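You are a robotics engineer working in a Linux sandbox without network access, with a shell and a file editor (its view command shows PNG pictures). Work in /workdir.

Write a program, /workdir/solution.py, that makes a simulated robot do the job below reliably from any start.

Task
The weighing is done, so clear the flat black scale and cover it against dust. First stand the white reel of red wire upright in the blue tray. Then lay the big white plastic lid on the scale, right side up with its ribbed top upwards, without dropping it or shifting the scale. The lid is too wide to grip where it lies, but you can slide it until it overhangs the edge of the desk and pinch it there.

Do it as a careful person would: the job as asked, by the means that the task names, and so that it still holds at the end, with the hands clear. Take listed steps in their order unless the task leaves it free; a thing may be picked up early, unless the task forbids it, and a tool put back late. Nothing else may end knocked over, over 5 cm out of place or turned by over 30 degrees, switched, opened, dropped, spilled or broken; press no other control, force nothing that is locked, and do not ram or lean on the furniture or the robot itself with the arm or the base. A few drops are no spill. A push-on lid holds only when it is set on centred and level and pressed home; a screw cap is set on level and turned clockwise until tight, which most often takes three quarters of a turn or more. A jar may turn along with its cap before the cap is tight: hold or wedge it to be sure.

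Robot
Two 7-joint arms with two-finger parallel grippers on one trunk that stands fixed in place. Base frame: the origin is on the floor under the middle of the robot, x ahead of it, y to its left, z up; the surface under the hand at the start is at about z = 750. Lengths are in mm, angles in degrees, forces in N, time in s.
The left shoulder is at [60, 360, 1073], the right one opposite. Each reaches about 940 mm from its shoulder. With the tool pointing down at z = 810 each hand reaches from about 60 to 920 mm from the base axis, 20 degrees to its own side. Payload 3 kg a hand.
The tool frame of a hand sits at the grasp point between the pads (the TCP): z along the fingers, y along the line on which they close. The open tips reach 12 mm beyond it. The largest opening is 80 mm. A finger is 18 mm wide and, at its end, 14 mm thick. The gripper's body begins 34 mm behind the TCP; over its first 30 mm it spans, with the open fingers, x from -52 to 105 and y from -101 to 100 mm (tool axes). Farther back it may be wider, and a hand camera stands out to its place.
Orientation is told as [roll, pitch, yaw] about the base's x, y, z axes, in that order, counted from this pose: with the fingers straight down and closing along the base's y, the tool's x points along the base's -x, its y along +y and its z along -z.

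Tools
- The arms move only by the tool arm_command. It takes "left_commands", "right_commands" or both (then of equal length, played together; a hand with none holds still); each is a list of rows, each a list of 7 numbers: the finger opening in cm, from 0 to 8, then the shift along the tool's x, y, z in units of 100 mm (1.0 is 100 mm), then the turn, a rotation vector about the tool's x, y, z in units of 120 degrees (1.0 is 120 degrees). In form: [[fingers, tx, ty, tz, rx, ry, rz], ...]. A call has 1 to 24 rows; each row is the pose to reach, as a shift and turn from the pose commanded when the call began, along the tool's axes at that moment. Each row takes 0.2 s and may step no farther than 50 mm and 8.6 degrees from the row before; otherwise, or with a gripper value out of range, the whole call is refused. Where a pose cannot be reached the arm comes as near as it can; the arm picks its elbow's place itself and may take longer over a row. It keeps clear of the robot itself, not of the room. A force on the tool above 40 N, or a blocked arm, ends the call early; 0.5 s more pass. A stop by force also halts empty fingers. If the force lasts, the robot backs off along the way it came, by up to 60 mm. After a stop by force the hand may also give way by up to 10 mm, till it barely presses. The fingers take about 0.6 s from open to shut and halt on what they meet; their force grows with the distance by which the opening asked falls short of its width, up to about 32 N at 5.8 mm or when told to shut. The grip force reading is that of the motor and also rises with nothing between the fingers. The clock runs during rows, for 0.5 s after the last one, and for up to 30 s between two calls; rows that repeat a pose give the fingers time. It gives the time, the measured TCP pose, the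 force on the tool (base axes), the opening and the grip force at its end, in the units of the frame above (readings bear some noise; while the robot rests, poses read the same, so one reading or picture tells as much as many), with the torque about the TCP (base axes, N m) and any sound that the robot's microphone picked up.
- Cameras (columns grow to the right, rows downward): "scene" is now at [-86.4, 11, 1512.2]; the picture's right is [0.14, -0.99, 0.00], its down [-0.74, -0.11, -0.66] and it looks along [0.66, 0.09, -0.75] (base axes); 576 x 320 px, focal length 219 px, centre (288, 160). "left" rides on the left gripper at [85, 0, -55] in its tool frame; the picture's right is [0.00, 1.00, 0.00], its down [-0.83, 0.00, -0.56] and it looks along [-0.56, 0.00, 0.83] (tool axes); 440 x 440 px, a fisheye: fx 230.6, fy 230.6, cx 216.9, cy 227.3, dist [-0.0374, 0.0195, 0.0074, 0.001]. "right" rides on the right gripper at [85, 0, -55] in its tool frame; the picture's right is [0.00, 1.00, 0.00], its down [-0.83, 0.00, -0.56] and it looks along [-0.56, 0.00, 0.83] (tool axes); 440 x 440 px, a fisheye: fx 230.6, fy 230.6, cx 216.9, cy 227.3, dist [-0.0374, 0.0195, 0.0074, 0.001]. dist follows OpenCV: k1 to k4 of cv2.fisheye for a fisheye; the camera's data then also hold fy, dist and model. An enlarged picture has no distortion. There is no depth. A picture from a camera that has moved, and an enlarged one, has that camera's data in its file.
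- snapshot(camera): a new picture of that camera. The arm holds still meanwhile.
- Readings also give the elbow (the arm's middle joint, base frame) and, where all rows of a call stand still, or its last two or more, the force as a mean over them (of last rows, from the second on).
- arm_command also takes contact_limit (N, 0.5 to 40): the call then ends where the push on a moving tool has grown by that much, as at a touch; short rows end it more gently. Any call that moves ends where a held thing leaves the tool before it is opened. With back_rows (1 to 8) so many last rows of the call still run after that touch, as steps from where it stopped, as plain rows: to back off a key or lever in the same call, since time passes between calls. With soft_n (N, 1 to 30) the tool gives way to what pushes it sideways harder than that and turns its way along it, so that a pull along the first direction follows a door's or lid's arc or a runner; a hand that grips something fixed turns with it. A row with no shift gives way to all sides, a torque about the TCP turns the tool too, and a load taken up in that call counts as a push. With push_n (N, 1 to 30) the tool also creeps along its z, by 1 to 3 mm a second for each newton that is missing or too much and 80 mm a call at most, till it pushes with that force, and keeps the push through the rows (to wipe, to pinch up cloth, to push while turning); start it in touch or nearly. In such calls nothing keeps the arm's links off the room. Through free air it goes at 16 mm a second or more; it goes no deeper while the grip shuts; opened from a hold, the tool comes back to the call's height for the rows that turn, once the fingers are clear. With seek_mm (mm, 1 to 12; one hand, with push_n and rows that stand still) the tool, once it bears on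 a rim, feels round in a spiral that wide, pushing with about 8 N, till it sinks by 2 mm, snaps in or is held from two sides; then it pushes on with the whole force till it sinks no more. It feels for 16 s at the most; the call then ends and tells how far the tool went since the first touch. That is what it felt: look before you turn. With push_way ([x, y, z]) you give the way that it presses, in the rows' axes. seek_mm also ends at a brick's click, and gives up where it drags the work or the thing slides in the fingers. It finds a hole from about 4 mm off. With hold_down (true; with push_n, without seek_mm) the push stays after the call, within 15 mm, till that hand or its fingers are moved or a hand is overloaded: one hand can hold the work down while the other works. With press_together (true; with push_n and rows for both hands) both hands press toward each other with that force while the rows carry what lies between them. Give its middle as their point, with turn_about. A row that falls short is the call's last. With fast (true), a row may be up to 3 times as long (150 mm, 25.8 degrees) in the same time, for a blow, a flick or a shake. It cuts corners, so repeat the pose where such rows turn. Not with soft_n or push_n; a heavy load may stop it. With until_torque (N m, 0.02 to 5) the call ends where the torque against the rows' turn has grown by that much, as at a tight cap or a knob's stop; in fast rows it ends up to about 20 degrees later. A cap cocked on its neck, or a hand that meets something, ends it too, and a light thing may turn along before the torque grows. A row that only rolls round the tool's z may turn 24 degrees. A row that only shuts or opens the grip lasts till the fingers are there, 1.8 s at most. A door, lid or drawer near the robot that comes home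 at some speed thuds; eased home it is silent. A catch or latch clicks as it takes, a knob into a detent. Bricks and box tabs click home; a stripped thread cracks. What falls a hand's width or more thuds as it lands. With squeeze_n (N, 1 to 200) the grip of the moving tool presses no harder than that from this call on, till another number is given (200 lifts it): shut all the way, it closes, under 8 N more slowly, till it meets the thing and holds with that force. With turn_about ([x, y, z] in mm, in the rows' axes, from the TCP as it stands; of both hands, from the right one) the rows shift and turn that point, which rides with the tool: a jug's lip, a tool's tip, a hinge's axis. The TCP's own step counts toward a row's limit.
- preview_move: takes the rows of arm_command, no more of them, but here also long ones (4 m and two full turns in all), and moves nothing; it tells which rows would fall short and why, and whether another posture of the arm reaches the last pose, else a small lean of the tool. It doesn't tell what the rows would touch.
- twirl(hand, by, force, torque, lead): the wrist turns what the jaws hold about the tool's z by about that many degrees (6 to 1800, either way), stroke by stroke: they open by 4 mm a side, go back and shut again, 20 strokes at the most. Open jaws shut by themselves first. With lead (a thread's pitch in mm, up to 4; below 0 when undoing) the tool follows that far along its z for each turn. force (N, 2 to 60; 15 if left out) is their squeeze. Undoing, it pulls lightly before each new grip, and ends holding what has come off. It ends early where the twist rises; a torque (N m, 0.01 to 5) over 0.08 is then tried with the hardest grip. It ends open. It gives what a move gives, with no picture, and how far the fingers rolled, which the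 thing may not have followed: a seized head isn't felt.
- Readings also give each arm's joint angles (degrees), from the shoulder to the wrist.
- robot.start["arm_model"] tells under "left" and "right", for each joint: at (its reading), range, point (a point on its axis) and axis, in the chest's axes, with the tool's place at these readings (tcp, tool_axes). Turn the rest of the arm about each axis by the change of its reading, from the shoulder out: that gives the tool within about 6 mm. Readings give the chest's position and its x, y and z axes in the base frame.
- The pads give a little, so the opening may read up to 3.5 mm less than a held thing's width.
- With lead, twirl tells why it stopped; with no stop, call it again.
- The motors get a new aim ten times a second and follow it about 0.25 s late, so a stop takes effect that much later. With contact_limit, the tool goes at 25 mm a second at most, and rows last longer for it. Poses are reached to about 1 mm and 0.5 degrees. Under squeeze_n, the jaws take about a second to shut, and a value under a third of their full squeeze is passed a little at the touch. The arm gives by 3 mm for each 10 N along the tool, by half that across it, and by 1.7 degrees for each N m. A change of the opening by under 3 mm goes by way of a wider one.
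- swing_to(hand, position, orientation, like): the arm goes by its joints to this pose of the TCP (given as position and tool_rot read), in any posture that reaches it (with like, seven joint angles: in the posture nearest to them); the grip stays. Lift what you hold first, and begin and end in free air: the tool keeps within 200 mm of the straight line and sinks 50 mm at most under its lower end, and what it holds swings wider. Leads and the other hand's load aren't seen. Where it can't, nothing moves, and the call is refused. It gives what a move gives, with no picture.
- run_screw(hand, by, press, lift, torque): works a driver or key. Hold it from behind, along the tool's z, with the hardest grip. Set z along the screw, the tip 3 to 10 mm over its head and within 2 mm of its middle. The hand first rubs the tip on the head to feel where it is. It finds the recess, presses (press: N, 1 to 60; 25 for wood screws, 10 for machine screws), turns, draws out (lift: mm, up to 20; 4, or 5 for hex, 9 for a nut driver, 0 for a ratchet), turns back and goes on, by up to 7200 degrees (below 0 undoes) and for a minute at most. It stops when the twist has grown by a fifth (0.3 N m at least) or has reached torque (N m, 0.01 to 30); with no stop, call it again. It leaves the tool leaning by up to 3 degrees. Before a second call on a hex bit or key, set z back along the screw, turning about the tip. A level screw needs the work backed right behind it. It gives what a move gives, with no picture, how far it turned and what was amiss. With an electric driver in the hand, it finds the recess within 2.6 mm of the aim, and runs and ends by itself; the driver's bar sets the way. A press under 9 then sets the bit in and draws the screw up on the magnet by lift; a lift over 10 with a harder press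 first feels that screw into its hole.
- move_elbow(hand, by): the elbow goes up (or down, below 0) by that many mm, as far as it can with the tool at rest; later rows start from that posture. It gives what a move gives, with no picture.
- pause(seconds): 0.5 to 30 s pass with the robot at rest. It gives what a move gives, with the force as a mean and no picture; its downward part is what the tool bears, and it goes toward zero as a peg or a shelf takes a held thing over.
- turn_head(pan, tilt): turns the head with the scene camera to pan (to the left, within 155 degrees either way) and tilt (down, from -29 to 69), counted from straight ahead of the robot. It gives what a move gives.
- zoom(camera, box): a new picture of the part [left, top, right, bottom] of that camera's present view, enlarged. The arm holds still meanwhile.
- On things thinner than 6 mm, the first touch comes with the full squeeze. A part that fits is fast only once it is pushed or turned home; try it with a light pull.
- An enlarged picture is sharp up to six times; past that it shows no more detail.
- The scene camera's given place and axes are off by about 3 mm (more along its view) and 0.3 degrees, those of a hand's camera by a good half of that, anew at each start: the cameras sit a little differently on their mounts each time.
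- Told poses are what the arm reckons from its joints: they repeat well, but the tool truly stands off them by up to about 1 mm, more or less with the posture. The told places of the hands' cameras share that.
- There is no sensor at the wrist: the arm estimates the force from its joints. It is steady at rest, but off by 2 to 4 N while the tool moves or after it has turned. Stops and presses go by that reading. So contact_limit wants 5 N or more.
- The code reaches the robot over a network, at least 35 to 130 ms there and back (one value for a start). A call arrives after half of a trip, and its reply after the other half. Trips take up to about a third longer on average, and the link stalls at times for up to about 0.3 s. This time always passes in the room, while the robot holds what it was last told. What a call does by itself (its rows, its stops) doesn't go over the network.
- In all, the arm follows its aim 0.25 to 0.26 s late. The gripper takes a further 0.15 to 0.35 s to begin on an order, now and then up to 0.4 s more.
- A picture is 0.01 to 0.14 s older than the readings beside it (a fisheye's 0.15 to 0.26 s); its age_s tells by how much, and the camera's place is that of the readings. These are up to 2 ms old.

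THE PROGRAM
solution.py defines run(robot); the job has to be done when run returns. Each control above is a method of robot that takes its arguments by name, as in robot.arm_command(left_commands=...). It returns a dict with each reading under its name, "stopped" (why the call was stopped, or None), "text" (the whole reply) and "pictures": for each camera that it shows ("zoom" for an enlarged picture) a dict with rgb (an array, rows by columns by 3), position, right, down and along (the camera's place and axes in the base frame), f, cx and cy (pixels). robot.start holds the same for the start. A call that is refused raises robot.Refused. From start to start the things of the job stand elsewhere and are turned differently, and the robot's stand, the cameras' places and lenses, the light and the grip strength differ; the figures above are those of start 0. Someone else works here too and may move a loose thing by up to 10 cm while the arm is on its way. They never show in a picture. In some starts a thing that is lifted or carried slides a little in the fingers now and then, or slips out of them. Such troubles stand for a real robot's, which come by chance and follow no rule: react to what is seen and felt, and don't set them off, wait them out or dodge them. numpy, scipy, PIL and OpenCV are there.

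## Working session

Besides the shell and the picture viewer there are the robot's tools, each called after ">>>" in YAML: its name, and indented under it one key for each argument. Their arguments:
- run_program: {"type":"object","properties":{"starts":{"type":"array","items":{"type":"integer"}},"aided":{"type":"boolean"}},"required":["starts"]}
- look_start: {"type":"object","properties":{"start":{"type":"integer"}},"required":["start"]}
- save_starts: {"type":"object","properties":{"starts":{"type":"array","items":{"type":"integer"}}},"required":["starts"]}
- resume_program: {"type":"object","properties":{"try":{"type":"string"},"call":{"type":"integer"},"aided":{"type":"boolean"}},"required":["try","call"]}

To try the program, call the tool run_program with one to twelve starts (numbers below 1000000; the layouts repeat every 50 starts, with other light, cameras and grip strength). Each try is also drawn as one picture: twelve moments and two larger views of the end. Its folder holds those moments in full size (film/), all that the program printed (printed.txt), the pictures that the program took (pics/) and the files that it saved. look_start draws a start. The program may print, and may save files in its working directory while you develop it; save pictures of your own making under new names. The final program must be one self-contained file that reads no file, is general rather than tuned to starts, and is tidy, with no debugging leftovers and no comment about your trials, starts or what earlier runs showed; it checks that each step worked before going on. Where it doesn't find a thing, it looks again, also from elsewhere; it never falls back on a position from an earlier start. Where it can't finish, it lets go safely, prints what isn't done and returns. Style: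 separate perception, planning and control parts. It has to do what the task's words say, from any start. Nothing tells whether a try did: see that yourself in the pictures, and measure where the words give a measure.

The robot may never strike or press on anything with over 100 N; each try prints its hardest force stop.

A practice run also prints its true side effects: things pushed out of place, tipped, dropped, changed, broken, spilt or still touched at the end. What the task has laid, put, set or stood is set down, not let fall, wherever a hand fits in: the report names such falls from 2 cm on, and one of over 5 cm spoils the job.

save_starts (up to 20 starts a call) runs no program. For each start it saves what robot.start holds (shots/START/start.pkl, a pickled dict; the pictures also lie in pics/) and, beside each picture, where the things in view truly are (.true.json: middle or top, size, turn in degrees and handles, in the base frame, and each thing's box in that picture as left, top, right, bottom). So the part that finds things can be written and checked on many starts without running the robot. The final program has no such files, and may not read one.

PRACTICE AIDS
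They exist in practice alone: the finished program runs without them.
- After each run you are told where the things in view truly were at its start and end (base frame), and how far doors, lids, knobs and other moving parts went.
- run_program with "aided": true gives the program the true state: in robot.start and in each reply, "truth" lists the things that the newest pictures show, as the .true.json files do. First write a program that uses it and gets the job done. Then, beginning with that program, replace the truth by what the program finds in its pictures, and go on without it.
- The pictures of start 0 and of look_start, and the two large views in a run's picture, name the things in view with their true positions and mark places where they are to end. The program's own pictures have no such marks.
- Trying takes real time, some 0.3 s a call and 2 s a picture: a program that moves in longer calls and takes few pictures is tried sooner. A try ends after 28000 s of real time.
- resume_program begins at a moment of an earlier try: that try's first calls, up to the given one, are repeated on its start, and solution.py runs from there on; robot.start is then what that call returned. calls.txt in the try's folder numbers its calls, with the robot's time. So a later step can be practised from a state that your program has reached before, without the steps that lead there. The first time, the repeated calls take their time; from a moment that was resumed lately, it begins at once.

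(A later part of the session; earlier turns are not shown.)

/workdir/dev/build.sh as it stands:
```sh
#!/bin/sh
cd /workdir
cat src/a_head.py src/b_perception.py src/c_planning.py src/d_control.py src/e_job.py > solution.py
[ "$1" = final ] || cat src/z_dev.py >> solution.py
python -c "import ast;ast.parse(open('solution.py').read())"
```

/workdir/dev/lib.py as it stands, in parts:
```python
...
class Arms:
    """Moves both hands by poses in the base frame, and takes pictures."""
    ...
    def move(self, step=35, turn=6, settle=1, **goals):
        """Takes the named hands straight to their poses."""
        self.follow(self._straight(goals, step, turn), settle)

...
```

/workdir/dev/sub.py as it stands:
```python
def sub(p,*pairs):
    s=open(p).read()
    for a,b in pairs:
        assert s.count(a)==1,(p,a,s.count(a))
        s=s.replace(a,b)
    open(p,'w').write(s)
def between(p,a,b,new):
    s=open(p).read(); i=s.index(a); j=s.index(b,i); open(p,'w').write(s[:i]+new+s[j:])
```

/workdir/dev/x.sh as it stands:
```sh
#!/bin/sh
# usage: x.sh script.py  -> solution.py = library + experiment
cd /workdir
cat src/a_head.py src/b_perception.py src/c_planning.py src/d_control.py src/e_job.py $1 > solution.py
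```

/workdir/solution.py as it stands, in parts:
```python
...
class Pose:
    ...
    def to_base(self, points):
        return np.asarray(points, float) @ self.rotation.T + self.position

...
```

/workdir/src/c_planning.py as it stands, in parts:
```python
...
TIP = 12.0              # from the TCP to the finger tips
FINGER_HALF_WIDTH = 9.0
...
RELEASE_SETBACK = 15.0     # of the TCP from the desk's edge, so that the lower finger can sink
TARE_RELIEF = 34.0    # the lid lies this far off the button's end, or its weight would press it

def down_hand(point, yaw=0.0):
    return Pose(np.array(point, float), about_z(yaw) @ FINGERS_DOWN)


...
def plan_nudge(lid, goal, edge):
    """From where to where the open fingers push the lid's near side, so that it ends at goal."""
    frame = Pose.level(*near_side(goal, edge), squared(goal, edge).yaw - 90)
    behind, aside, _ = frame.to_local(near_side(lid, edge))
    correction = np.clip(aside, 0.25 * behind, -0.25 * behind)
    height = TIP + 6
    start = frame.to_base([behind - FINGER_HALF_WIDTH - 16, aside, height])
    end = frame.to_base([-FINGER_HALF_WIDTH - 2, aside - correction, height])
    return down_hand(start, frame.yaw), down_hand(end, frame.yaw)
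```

>>> resume_program:
  try: "034_start1"
  call: 95
  aided: true

```text
start 1: the program ran to its end; ended at 209 s after 37 calls; force stops 0; side effects: none; picture: runs/035_start1/film.png
truly, at the start (base frame, mm): red wire reel middle [510.0, 202.0, 791.0], turned -90.0 degrees; blue board tray top [790.0, -50.0, 752.0], turned -90.0 degrees; box lid middle [486.0, -180.0, 762.0], turned 76.0 degrees; parts scale middle [510.0, 220.0, 759.0], turned 180.0 degrees; parts scale tare button middle [455.0, 306.0, 769.0], slid to -0.0 (shut 0.0, open 2.0); blue board tray middle [790.0, -50.0, 761.0], turned -90.0 degrees; pliers middle [643.0, 468.0, 758.0], turned -84.0 degrees; bench supply voltage knob middle [846.0, 246.0, 812.0], turned to 0.0 degrees (shut 0.0, open 270.0); bench supply current limit knob middle [846.0, 295.0, 812.0], turned to 135.0 degrees (shut 0.0, open 270.0); cross screwdriver middle [795.0, 430.0, 765.0], turned -86.0 degrees; black supply lead middle [837.0, 172.0, 752.0]; kit tester function knob middle [871.0, 379.0, 808.0], turned to 0.0 degrees (shut 0.0, open 270.0); red supply lead middle [844.0, 166.0, 752.0]; driver board middle [940.0, -205.0, 760.0], turned 91.0 degrees; number 4 gate lead middle [923.0, -60.0, 752.0]; number 2 gate lead middle [933.0, -59.0, 753.0]
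truly, at the end (base frame, mm): red wire reel middle [796.0, -48.0, 775.0], turned -119.0 degrees; blue board tray top [790.0, -50.0, 752.0], turned -90.0 degrees; box lid middle [513.0, 182.0, 764.0], turned 90.0 degrees; parts scale middle [510.0, 220.0, 759.0], turned 180.0 degrees; parts scale tare button middle [455.0, 306.0, 769.0], slid to 0.2 (shut 0.0, open 2.0); pliers middle [643.0, 468.0, 758.0], turned -84.0 degrees; practice board middle [710.0, 610.0, 753.0], turned -82.0 degrees
truly, parts that move: parts scale tare button slides from 0 (shut) to 2 (open) mm: -0 at the start, -0 to 0.3 on the way, 0.2 at the end; bench supply voltage knob turns from 0 (shut) to 270 (open) degrees: 0 at the start, 0 to 0 on the way, 0 at the end; bench supply current limit knob turns from 0 (shut) to 270 (open) degrees: 135 at the start, 135 to 135 on the way, 135 at the end; kit tester function knob turns from 0 (shut) to 270 (open) degrees: 0 at the start, 0 to 0 on the way, 0 at the end
[(0.0, True, False), (0.25, False, False), (-0.25, False, False), (0.0, False, False), (0.25, False, False), (-0.25, False, False), (0.0, False, False), (0.25, False, False), (-0.25, False, False), (0.0, False, False), (0.25, False, False), (-0.25, False, False)]
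```

View /workdir/runs/034_start1/film.png

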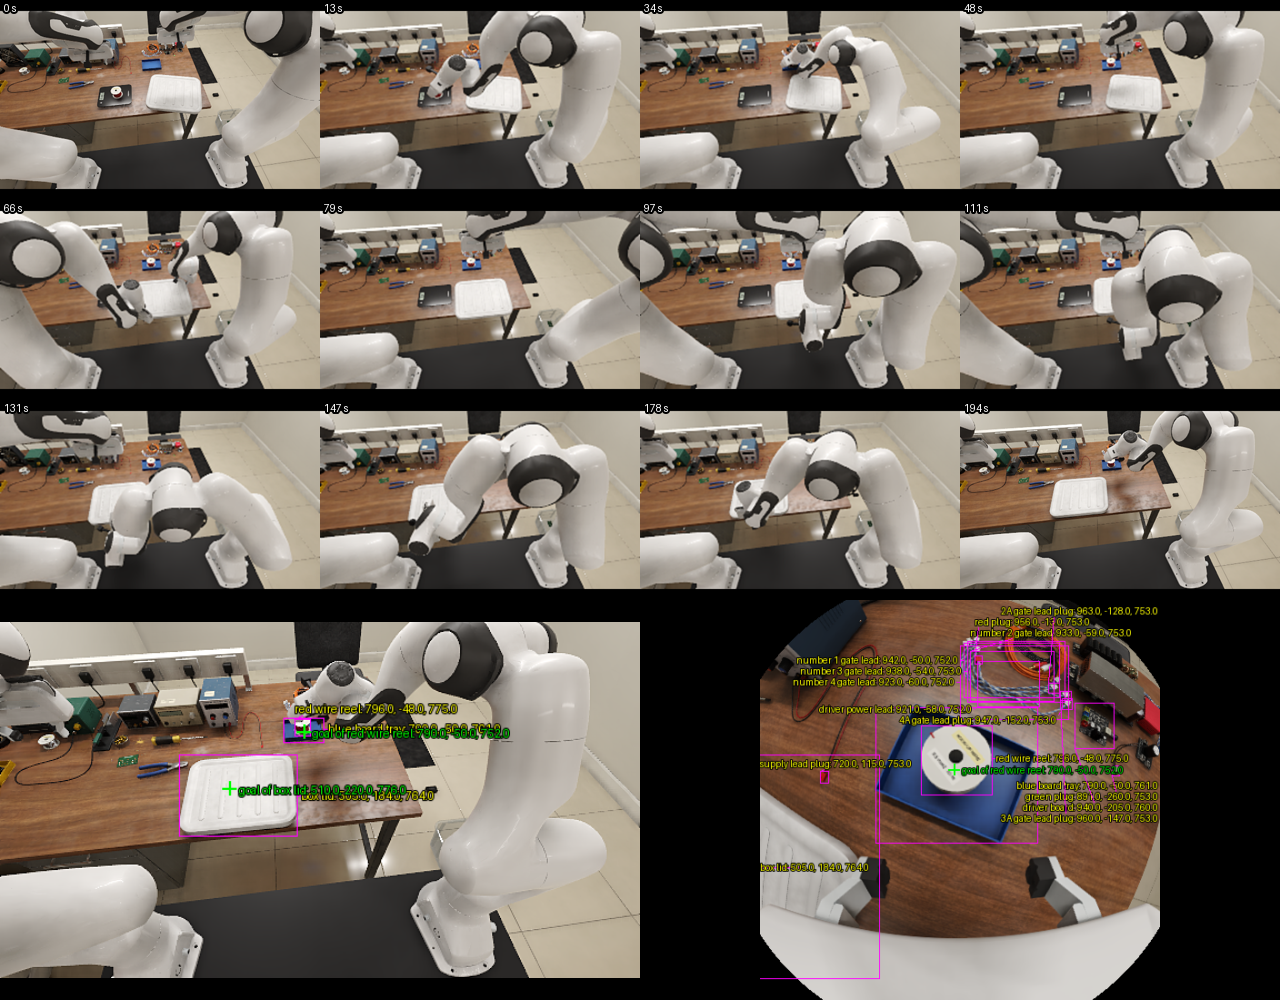

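View /workdir/start0/pics/000_scene.png

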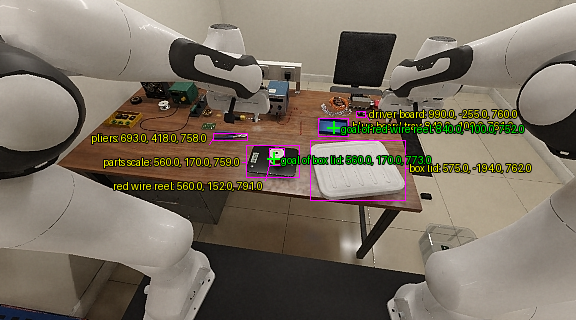

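```bash
cd /workdir; cat > dev/e6.py <<'EOF'


def run(robot):
    a = Arms(robot)
    a.opening['left'] = 0
    P = lambda z: down_hand([455, 306, z], -90)
    a.move(left=P(950)); a.move(left=P(800)); a.move(left=P(784), step=3)
    def tell(tag):
        r = a.reading
        b = [t for t in r.get('truth') or [] if 'tare' in t['name']]
        print(tag, r['left_position'][2], r['left_wrist_force'][2], [l for l in r['text'].split('\n') if 'heard' in l], [{k: v for k, v in t.items() if k not in ('box', 'name', 'size')} for t in b][:1] if tag == 784 else [t.get('slid', t.get('at', t.get('position'))) for t in b])
    tell(784)
    for z in list(np.arange(783, 777.4, -0.5)) + list(np.arange(778, 784.1, 1.0)):
        a.move(left=P(z), step=1)
        tell(z)
    a.move(left=P(950))
EOF
dev/x.sh dev/e6.py
```

```text
(no output)
```

>>> run_program:
  starts: [1]
  aided: true

```text
start 1: the program ran to its end; ended at 29 s after 23 calls; force stops 0; side effects: scale tare was pressed out of turn; picture: runs/036_start1/film.png
truly, at the start (base frame, mm): red wire reel middle [510.0, 202.0, 791.0], turned -90.0 degrees; blue board tray top [790.0, -50.0, 752.0], turned -90.0 degrees; box lid middle [486.0, -180.0, 762.0], turned 76.0 degrees; parts scale middle [510.0, 220.0, 759.0], turned 180.0 degrees; parts scale tare button middle [455.0, 306.0, 769.0], slid to -0.0 (shut 0.0, open 2.0); blue board tray middle [790.0, -50.0, 761.0], turned -90.0 degrees; pliers middle [643.0, 468.0, 758.0], turned -84.0 degrees; bench supply voltage knob middle [846.0, 246.0, 812.0], turned to 0.0 degrees (shut 0.0, open 270.0); bench supply current limit knob middle [846.0, 295.0, 812.0], turned to 135.0 degrees (shut 0.0, open 270.0); cross screwdriver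 middle [795.0, 430.0, 765.0], turned -86.0 degrees; black supply lead middle [837.0, 172.0, 752.0]; kit tester function knob middle [871.0, 379.0, 808.0], turned to 0.0 degrees (shut 0.0, open 270.0); red supply lead middle [844.0, 166.0, 752.0]; driver board middle [940.0, -205.0, 760.0], turned 91.0 degrees; number 4 gate lead middle [923.0, -60.0, 752.0]; number 2 gate lead middle [933.0, -59.0, 753.0]
truly, at the end (base frame, mm): red wire reel middle [510.0, 202.0, 791.0], turned -90.0 degrees; blue board tray top [790.0, -50.0, 752.0], turned -90.0 degrees; box lid middle [486.0, -180.0, 762.0], turned 76.0 degrees; parts scale middle [510.0, 220.0, 759.0], turned 180.0 degrees; parts scale tare button middle [455.0, 306.0, 769.0], slid to -0.0 (shut 0.0, open 2.0); pliers middle [643.0, 468.0, 758.0], turned -84.0 degrees; blue board tray middle [790.0, -50.0, 761.0], turned -90.0 degrees; cross screwdriver middle [795.0, 430.0, 765.0], turned -86.0 degrees; bench supply current limit knob middle [846.0, 295.0, 812.0], turned to 135.0 degrees (shut 0.0, open 270.0); bench supply voltage knob middle [846.0, 246.0, 812.0], turned to 0.0 degrees (shut 0.0, open 270.0); driver board middle [940.0, -205.0, 760.0], turned 91.0 degrees; number 4 gate lead middle [923.0, -60.0, 752.0]; number 2 gate lead middle [933.0, -59.0, 753.0]; practice board middle [710.0, 610.0, 753.0], turned -82.0 degrees; kit tester function knob middle [871.0, 379.0, 808.0], turned to 0.0 degrees (shut 0.0, open 270.0); number 3 gate lead middle [938.0, -54.0, 753.0]
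truly, parts that move: parts scale tare button slides from 0 (shut) to 2 (open) mm: -0 at the start, -0 to 2 on the way, -0 at the end; bench supply voltage knob turns from 0 (shut) to 270 (open) degrees: 0 at the start, 0 to 0 on the way, 0 at the end; bench supply current limit knob turns from 0 (shut) to 270 (open) degrees: 135 at the start, 135 to 135 on the way, 135 at the end; kit tester function knob turns from 0 (shut) to 270 (open) degrees: 0 at the start, 0 to 0 on the way, 0 at the end
784 784.2 2.0 [] [{'centre': [455.0, 306.0, 769.0], 'handles': [[455.0, 306.0, 771.0]], 'moves': 'slides', 'axis': [0.0, 0.0, -1.0], 'now': -0.0, 'shut_open': [0.0, 2.0]}]
783.0 783.1 1.8 [] [None]
782.5 782.7 2.5 [] [None]
782.0 782.7 2.4 [] [None]
781.5 782.0 2.9 ['heard: click'] [None]
781.0 781.5 3.1 [] [None]
780.5 780.7 3.5 [] [None]
780.0 780.4 4.2 [] [None]
779.5 780.2 4.6 [] [None]
779.0 780.2 7.7 [] [None]
778.5 780.2 7.7 [] [None]
778.0 780.2 7.5 [] [None]
777.5 780.2 10.3 [] [None]
778.0 780.2 10.0 [] [None]
779.0 780.2 7.6 [] [None]
780.0 780.2 4.8 [] [None]
781.0 780.8 3.5 [] [None]
782.0 782.2 2.6 [] [None]
783.0 783.1 1.0 [] [None]
784.0 784.2 1.1 [] [{'centre': [455.0, 306.0, 769.0], 'handles': [[455.0, 306.0, 771.0]], 'moves': 'slides', 'axis': [0.0, 0.0, -1.0], 'now': -0.0, 'shut_open': [0.0, 2.0]}]
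```

```bash
cd /workdir; cat > dev/e6.py <<'EOF'


def run(robot):
    import os
    k = int(open('/tmp/count').read()) if os.path.exists('/tmp/count') else 0
    open('/tmp/count', 'w').write(str(k + 1))
    want = (0.9, 1.15, 1.45)[k % 3]
    a = Arms(robot)
    a.opening['left'] = 0
    b = [t for t in robot.start['truth'] if 'tare' in t['name']][0]['centre']
    P = lambda z: down_hand([b[0], b[1], z], -90)
    a.move(left=P(950)); a.move(left=P(800)); a.move(left=P(784), step=3)
    out = []
    for z in np.arange(783.5, 777.4, -0.25):
        a.move(left=P(z), step=1)
        c = 'click' in a.reading['text']
        r = robot.snapshot(camera='left')
        now = [t['now'] for t in r.get('truth') or [] if 'tare' in t['name']]
        out.append((a.reading['left_position'][2], now, c))
        if now and now[0] >= want - 0.1: break
    print(want, out)
    a.move(left=P(790), step=1)
    a.move(left=P(950))
EOF
rm -f /tmp/count; dev/x.sh dev/e6.py
```

```text
(no output)
```

>>> run_program:
  starts: [1,51,101]
  aided: true

```text
start 1: the program ran to its end; ended at 29 s after 33 calls; force stops 0; side effects: scale tare was pressed out of turn; picture: runs/037_start1/film.png
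truly, at the start (base frame, mm): red wire reel middle [510.0, 202.0, 791.0], turned -90.0 degrees; blue board tray top [790.0, -50.0, 752.0], turned -90.0 degrees; box lid middle [486.0, -180.0, 762.0], turned 76.0 degrees; parts scale middle [510.0, 220.0, 759.0], turned 180.0 degrees; parts scale tare button middle [455.0, 306.0, 769.0], slid to -0.0 (shut 0.0, open 2.0); blue board tray middle [790.0, -50.0, 761.0], turned -90.0 degrees; pliers middle [643.0, 468.0, 758.0], turned -84.0 degrees; bench supply voltage knob middle [846.0, 246.0, 812.0], turned to 0.0 degrees (shut 0.0, open 270.0); bench supply current limit knob middle [846.0, 295.0, 812.0], turned to 135.0 degrees (shut 0.0, open 270.0); cross screwdriver middle [795.0, 430.0, 765.0], turned -86.0 degrees; black supply lead middle [837.0, 172.0, 752.0]; kit tester function knob middle [871.0, 379.0, 808.0], turned to 0.0 degrees (shut 0.0, open 270.0); red supply lead middle [844.0, 166.0, 752.0]; driver board middle [940.0, -205.0, 760.0], turned 91.0 degrees; number 4 gate lead middle [923.0, -60.0, 752.0]; number 2 gate lead middle [933.0, -59.0, 753.0]
truly, at the end (base frame, mm): red wire reel middle [510.0, 202.0, 791.0], turned -90.0 degrees; blue board tray top [790.0, -50.0, 752.0], turned -90.0 degrees; box lid middle [486.0, -180.0, 762.0], turned 76.0 degrees; parts scale middle [510.0, 220.0, 759.0], turned 180.0 degrees; parts scale tare button middle [455.0, 306.0, 769.0], slid to -0.0 (shut 0.0, open 2.0); pliers middle [643.0, 468.0, 758.0], turned -84.0 degrees; blue board tray middle [790.0, -50.0, 761.0], turned -90.0 degrees; supply lead plug middle [720.0, 115.0, 753.0], turned -90.0 degrees; cross screwdriver middle [795.0, 430.0, 765.0], turned -86.0 degrees; bench supply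 current limit knob middle [846.0, 295.0, 812.0], turned to 135.0 degrees (shut 0.0, open 270.0); bench supply voltage knob middle [846.0, 246.0, 812.0], turned to 0.0 degrees (shut 0.0, open 270.0); driver board middle [940.0, -205.0, 760.0], turned 91.0 degrees; number 4 gate lead middle [923.0, -60.0, 752.0]; number 2 gate lead middle [933.0, -59.0, 753.0]; practice board middle [710.0, 610.0, 753.0], turned -82.0 degrees; kit tester function knob middle [871.0, 379.0, 808.0], turned to 0.0 degrees (shut 0.0, open 270.0)
truly, parts that move: parts scale tare button slides from 0 (shut) to 2 (open) mm: -0 at the start, -0 to 1.2 on the way, -0 at the end; bench supply voltage knob turns from 0 (shut) to 270 (open) degrees: 0 at the start, 0 to 0 on the way, 0 at the end; bench supply current limit knob turns from 0 (shut) to 270 (open) degrees: 135 at the start, 135 to 135 on the way, 135 at the end; kit tester function knob turns from 0 (shut) to 270 (open) degrees: 0 at the start, 0 to 0 on the way, 0 at the end
0.9 [(783.1, [-0.0], False), (783.1, [-0.0], False), (783.1, [-0.0], False), (783.1, [-0.0], False), (783.1, [-0.0], False), (782.5, [0.1], False), (782.5, [0.1], False), (782.5, [0.1], False), (782.5, [0.1], False), (781.8, [0.7], True), (781.9, [0.7], False), (781.9, [0.7], False), (781.9, [0.7], False), (781.4, [1.1], False)]

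start 51: the program ran to its end; ended at 29 s after 33 calls; force stops 0; side effects: scale tare was pressed out of turn; picture: runs/037_start51/film.png
truly, at the start (base frame, mm): red wire reel middle [510.0, 202.0, 791.0], turned -90.0 degrees; blue board tray top [790.0, -50.0, 752.0], turned -90.0 degrees; box lid middle [486.0, -180.0, 762.0], turned 76.0 degrees; parts scale middle [510.0, 220.0, 759.0], turned -180.0 degrees; parts scale tare button middle [455.0, 306.0, 769.0], slid to -0.0 (shut 0.0, open 2.0); pliers middle [643.0, 468.0, 758.0], turned -84.0 degrees; blue board tray middle [790.0, -50.0, 761.0], turned -90.0 degrees; driver board middle [940.0, -205.0, 760.0], turned 92.0 degrees; gate transformer board middle [957.0, -321.0, 764.0], turned 85.0 degrees; bench supply current limit knob middle [846.0, 295.0, 812.0], turned to 135.0 degrees (shut 0.0, open 270.0); bench supply voltage knob middle [846.0, 246.0, 812.0], turned to 0.0 degrees (shut 0.0, open 270.0)
truly, at the end (base frame, mm): red wire reel middle [510.0, 202.0, 791.0], turned -90.0 degrees; blue board tray top [790.0, -50.0, 752.0], turned -90.0 degrees; box lid middle [486.0, -180.0, 762.0], turned 76.0 degrees; parts scale middle [510.0, 220.0, 759.0], turned -180.0 degrees; parts scale tare button middle [455.0, 306.0, 769.0], slid to -0.0 (shut 0.0, open 2.0); pliers middle [643.0, 468.0, 758.0], turned -84.0 degrees; supply lead plug middle [720.0, 115.0, 753.0], turned -90.0 degrees; blue board tray middle [790.0, -50.0, 761.0], turned -90.0 degrees; cross screwdriver middle [795.0, 430.0, 765.0], turned -86.0 degrees; bench supply current limit knob middle [846.0, 295.0, 812.0], turned to 135.0 degrees (shut 0.0, open 270.0); bench supply voltage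 knob middle [846.0, 246.0, 812.0], turned to 0.0 degrees (shut 0.0, open 270.0); driver board middle [940.0, -205.0, 760.0], turned 92.0 degrees; gate transformer board middle [957.0, -321.0, 764.0], turned 85.0 degrees; practice board middle [710.0, 610.0, 753.0], turned -82.0 degrees; kit tester function knob middle [871.0, 379.0, 808.0], turned to 0.0 degrees (shut 0.0, open 270.0)
truly, parts that move: parts scale tare button slides from 0 (shut) to 2 (open) mm: -0 at the start, -0 to 1.3 on the way, -0 at the end; bench supply current limit knob turns from 0 (shut) to 270 (open) degrees: 135 at the start, 135 to 135 on the way, 135 at the end; bench supply voltage knob turns from 0 (shut) to 270 (open) degrees: 0 at the start, 0 to 0 on the way, 0 at the end; kit tester function knob turns from 0 (shut) to 270 (open) degrees: 0 at the start, 0 to 0 on the way, 0 at the end
1.15 [(784.2, [-0.0], False), (783.1, [-0.0], False), (783.1, [-0.0], False), (783.1, [-0.0], False), (783.1, [-0.0], False), (783.1, [-0.0], False), (782.6, [0.3], False), (782.6, [0.4], False), (782.6, [0.4], False), (782.6, [0.4], False), (781.9, [0.9], True), (781.9, [0.9], False), (781.9, [0.9], False), (781.5, [1.3], False)]

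start 101: the program ran to its end; ended at 26 s after 33 calls; force stops 0; side effects: scale tare was pressed out of turn; picture: runs/037_start101/film.png
truly, at the start (base frame, mm): red wire reel middle [510.0, 202.0, 791.0], turned -90.0 degrees; blue board tray top [790.0, -50.0, 752.0], turned -90.0 degrees; box lid middle [486.0, -180.0, 762.0], turned 76.0 degrees; parts scale middle [510.0, 220.0, 759.0], turned 180.0 degrees; parts scale tare button middle [455.0, 306.0, 769.0], slid to -0.0 (shut 0.0, open 2.0); blue board tray middle [790.0, -50.0, 761.0], turned -90.0 degrees; pliers middle [643.0, 468.0, 758.0], turned -84.0 degrees; bench supply voltage knob middle [846.0, 246.0, 812.0], turned to 0.0 degrees (shut 0.0, open 270.0)
truly, at the end (base frame, mm): red wire reel middle [510.0, 202.0, 791.0], turned -90.0 degrees; blue board tray top [790.0, -50.0, 752.0], turned -90.0 degrees; box lid middle [486.0, -180.0, 762.0], turned 76.0 degrees; parts scale middle [510.0, 220.0, 759.0], turned 180.0 degrees; parts scale tare button middle [455.0, 306.0, 769.0], slid to -0.0 (shut 0.0, open 2.0); pliers middle [643.0, 468.0, 758.0], turned -84.0 degrees; supply lead plug middle [720.0, 115.0, 753.0], turned -90.0 degrees; blue board tray middle [790.0, -50.0, 761.0], turned -90.0 degrees; cross screwdriver middle [795.0, 430.0, 765.0], turned -86.0 degrees; bench supply current limit knob middle [846.0, 295.0, 812.0], turned to 135.0 degrees (shut 0.0, open 270.0); bench supply voltage knob middle [846.0, 246.0, 812.0], turned to 0.0 degrees (shut 0.0, open 270.0); practice board middle [710.0, 610.0, 753.0], turned -82.0 degrees; kit tester function knob middle [871.0, 379.0, 808.0], turned to 0.0 degrees (shut 0.0, open 270.0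)
truly, parts that move: parts scale tare button slides from 0 (shut) to 2 (open) mm: -0 at the start, -0 to 1.4 on the way, -0 at the end; bench supply voltage knob turns from 0 (shut) to 270 (open) degrees: 0 at the start, 0 to 0 on the way, 0 at the end; bench supply current limit knob turns from 0 (shut) to 270 (open) degrees: 135 at the start, 135 to 135 on the way, 135 at the end; kit tester function knob turns from 0 (shut) to 270 (open) degrees: 0 at the start, 0 to 0 on the way, 0 at the end
1.45 [(784.1, [-0.0], False), (783.2, [-0.0], False), (783.2, [-0.0], False), (783.2, [-0.0], False), (783.2, [-0.0], False), (783.2, [-0.0], False), (782.4, [0.5], False), (782.4, [0.5], False), (782.4, [0.5], False), (782.4, [0.5], False), (781.9, [1.0], True), (782.0, [1.0], False), (781.9, [1.0], False), (781.5, [1.4], False)]
```

```bash
cd /workdir; sed -i 's/want = .*/want = 0.7/' dev/e6.py; dev/x.sh dev/e6.py
```

```text
(no output)
```

>>> run_program:
  starts: [1,51]
  aided: true

```text
start 1: the program ran to its end; ended at 24 s after 25 calls; force stops 0; side effects: scale tare was pressed out of turn; picture: runs/038_start1/film.png
truly, at the start (base frame, mm): red wire reel middle [510.0, 202.0, 791.0], turned -90.0 degrees; blue board tray top [790.0, -50.0, 752.0], turned -90.0 degrees; box lid middle [486.0, -180.0, 762.0], turned 76.0 degrees; parts scale middle [510.0, 220.0, 759.0], turned 180.0 degrees; parts scale tare button middle [455.0, 306.0, 769.0], slid to -0.0 (shut 0.0, open 2.0); blue board tray middle [790.0, -50.0, 761.0], turned -90.0 degrees; pliers middle [643.0, 468.0, 758.0], turned -84.0 degrees; bench supply voltage knob middle [846.0, 246.0, 812.0], turned to 0.0 degrees (shut 0.0, open 270.0); bench supply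 current limit knob middle [846.0, 295.0, 812.0], turned to 135.0 degrees (shut 0.0, open 270.0); cross screwdriver middle [795.0, 430.0, 765.0], turned -86.0 degrees; black supply lead middle [837.0, 172.0, 752.0]; kit tester function knob middle [871.0, 379.0, 808.0], turned to 0.0 degrees (shut 0.0, open 270.0); red supply lead middle [844.0, 166.0, 752.0]; driver board middle [940.0, -205.0, 760.0], turned 91.0 degrees; number 4 gate lead middle [923.0, -60.0, 752.0]; number 2 gate lead middle [933.0, -59.0, 753.0]
truly, at the end (base frame, mm): red wire reel middle [510.0, 202.0, 791.0], turned -90.0 degrees; blue board tray top [790.0, -50.0, 752.0], turned -90.0 degrees; box lid middle [486.0, -180.0, 762.0], turned 76.0 degrees; parts scale middle [510.0, 220.0, 759.0], turned 180.0 degrees; parts scale tare button middle [455.0, 306.0, 769.0], slid to -0.0 (shut 0.0, open 2.0); pliers middle [643.0, 468.0, 758.0], turned -84.0 degrees; blue board tray middle [790.0, -50.0, 761.0], turned -90.0 degrees; supply lead plug middle [720.0, 115.0, 753.0], turned -90.0 degrees; cross screwdriver middle [795.0, 430.0, 765.0], turned -86.0 degrees; bench supply current limit knob middle [846.0, 295.0, 812.0], turned to 135.0 degrees (shut 0.0, open 270.0); bench supply voltage knob middle [846.0, 246.0, 812.0], turned to 0.0 degrees (shut 0.0, open 270.0); driver board middle [940.0, -205.0, 760.0], turned 91.0 degrees; number 4 gate lead middle [923.0, -60.0, 752.0]; number 2 gate lead middle [933.0, -59.0, 753.0]; practice board middle [710.0, 610.0, 753.0], turned -82.0 degrees; kit tester function knob middle [871.0, 379.0, 808.0], turned to 0.0 degrees (shut 0.0, open 270.0)
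truly, parts that move: parts scale tare button slides from 0 (shut) to 2 (open) mm: -0 at the start, -0 to 0.7 on the way, -0 at the end; bench supply voltage knob turns from 0 (shut) to 270 (open) degrees: 0 at the start, 0 to 0 on the way, 0 at the end; bench supply current limit knob turns from 0 (shut) to 270 (open) degrees: 135 at the start, 135 to 135 on the way, 135 at the end; kit tester function knob turns from 0 (shut) to 270 (open) degrees: 0 at the start, 0 to 0 on the way, 0 at the end
0.7 [(783.1, [-0.0], False), (783.1, [-0.0], False), (783.1, [-0.0], False), (783.1, [-0.0], False), (783.1, [-0.0], False), (782.5, [0.1], False), (782.5, [0.1], False), (782.5, [0.1], False), (782.5, [0.1], False), (781.9, [0.7], True)]

start 51: the program ran to its end; ended at 25 s after 27 calls; force stops 0; side effects: scale tare was pressed out of turn; picture: runs/038_start51/film.png
truly, at the start (base frame, mm): red wire reel middle [510.0, 202.0, 791.0], turned -90.0 degrees; blue board tray top [790.0, -50.0, 752.0], turned -90.0 degrees; box lid middle [486.0, -180.0, 762.0], turned 76.0 degrees; parts scale middle [510.0, 220.0, 759.0], turned -180.0 degrees; parts scale tare button middle [455.0, 306.0, 769.0], slid to -0.0 (shut 0.0, open 2.0); pliers middle [643.0, 468.0, 758.0], turned -84.0 degrees; blue board tray middle [790.0, -50.0, 761.0], turned -90.0 degrees; driver board middle [940.0, -205.0, 760.0], turned 92.0 degrees; gate transformer board middle [957.0, -321.0, 764.0], turned 85.0 degrees; bench supply current limit knob middle [846.0, 295.0, 812.0], turned to 135.0 degrees (shut 0.0, open 270.0); bench supply voltage knob middle [846.0, 246.0, 812.0], turned to 0.0 degrees (shut 0.0, open 270.0)
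truly, at the end (base frame, mm): red wire reel middle [510.0, 202.0, 791.0], turned -90.0 degrees; blue board tray top [790.0, -50.0, 752.0], turned -90.0 degrees; box lid middle [486.0, -180.0, 762.0], turned 76.0 degrees; parts scale middle [510.0, 220.0, 759.0], turned -180.0 degrees; parts scale tare button middle [455.0, 306.0, 769.0], slid to -0.0 (shut 0.0, open 2.0); pliers middle [643.0, 468.0, 758.0], turned -84.0 degrees; supply lead plug middle [720.0, 115.0, 753.0], turned -90.0 degrees; blue board tray middle [790.0, -50.0, 761.0], turned -90.0 degrees; cross screwdriver middle [795.0, 430.0, 765.0], turned -86.0 degrees; bench supply current limit knob middle [846.0, 295.0, 812.0], turned to 135.0 degrees (shut 0.0, open 270.0); bench supply voltage knob middle [846.0, 246.0, 812.0], turned to 0.0 degrees (shut 0.0, open 270.0); driver board middle [940.0, -205.0, 760.0], turned 92.0 degrees; gate transformer board middle [957.0, -321.0, 764.0], turned 85.0 degrees; practice board middle [710.0, 610.0, 753.0], turned -82.0 degrees; kit tester function knob middle [871.0, 379.0, 808.0], turned to 0.0 degrees (shut 0.0, open 270.0)
truly, parts that move: parts scale tare button slides from 0 (shut) to 2 (open) mm: -0 at the start, -0 to 1 on the way, -0 at the end; bench supply current limit knob turns from 0 (shut) to 270 (open) degrees: 135 at the start, 135 to 135 on the way, 135 at the end; bench supply voltage knob turns from 0 (shut) to 270 (open) degrees: 0 at the start, 0 to 0 on the way, 0 at the end; kit tester function knob turns from 0 (shut) to 270 (open) degrees: 0 at the start, 0 to 0 on the way, 0 at the end
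0.7 [(784.1, [-0.0], False), (783.1, [-0.0], False), (783.0, [-0.0], False), (783.0, [-0.0], False), (783.0, [-0.0], False), (783.0, [-0.0], False), (782.5, [0.4], False), (782.5, [0.4], False), (782.5, [0.4], False), (782.5, [0.4], False), (781.8, [1.0], True)]
```

```bash
cd /workdir; cat > /tmp/ed.py <<'EOF'
exec(open('dev/sub.py').read())
sub('src/c_planning.py',
 ("TARE_RELIEF = 34.0", "TARE_RELIEF = 23.0"),
 ('''    """From where to where the open fingers push the lid's near side, so that it ends at goal."""
''', '''    """From where to where the open fingers push the lid's near side, so that it ends at goal.

    They rise as they push, so that their friction takes weight off the tare button.
    """
'''),
 ('''    height = TIP + 6
    start = frame.to_base([behind - FINGER_HALF_WIDTH - 16, aside, height])
    end = frame.to_base([-FINGER_HALF_WIDTH - 2, aside - correction, height])
''', '''    start = frame.to_base([behind - FINGER_HALF_WIDTH - 16, aside, TIP + 3])
    end = frame.to_base([-FINGER_HALF_WIDTH - 1, aside - correction, TIP + 10])
'''))
EOF
python /tmp/ed.py; dev/build.sh; grep -n "TARE_RELIEF =" solution.py
```

```text
462:TARE_RELIEF = 23.0    # the lid lies this far off the button's end, or its weight would press it
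```

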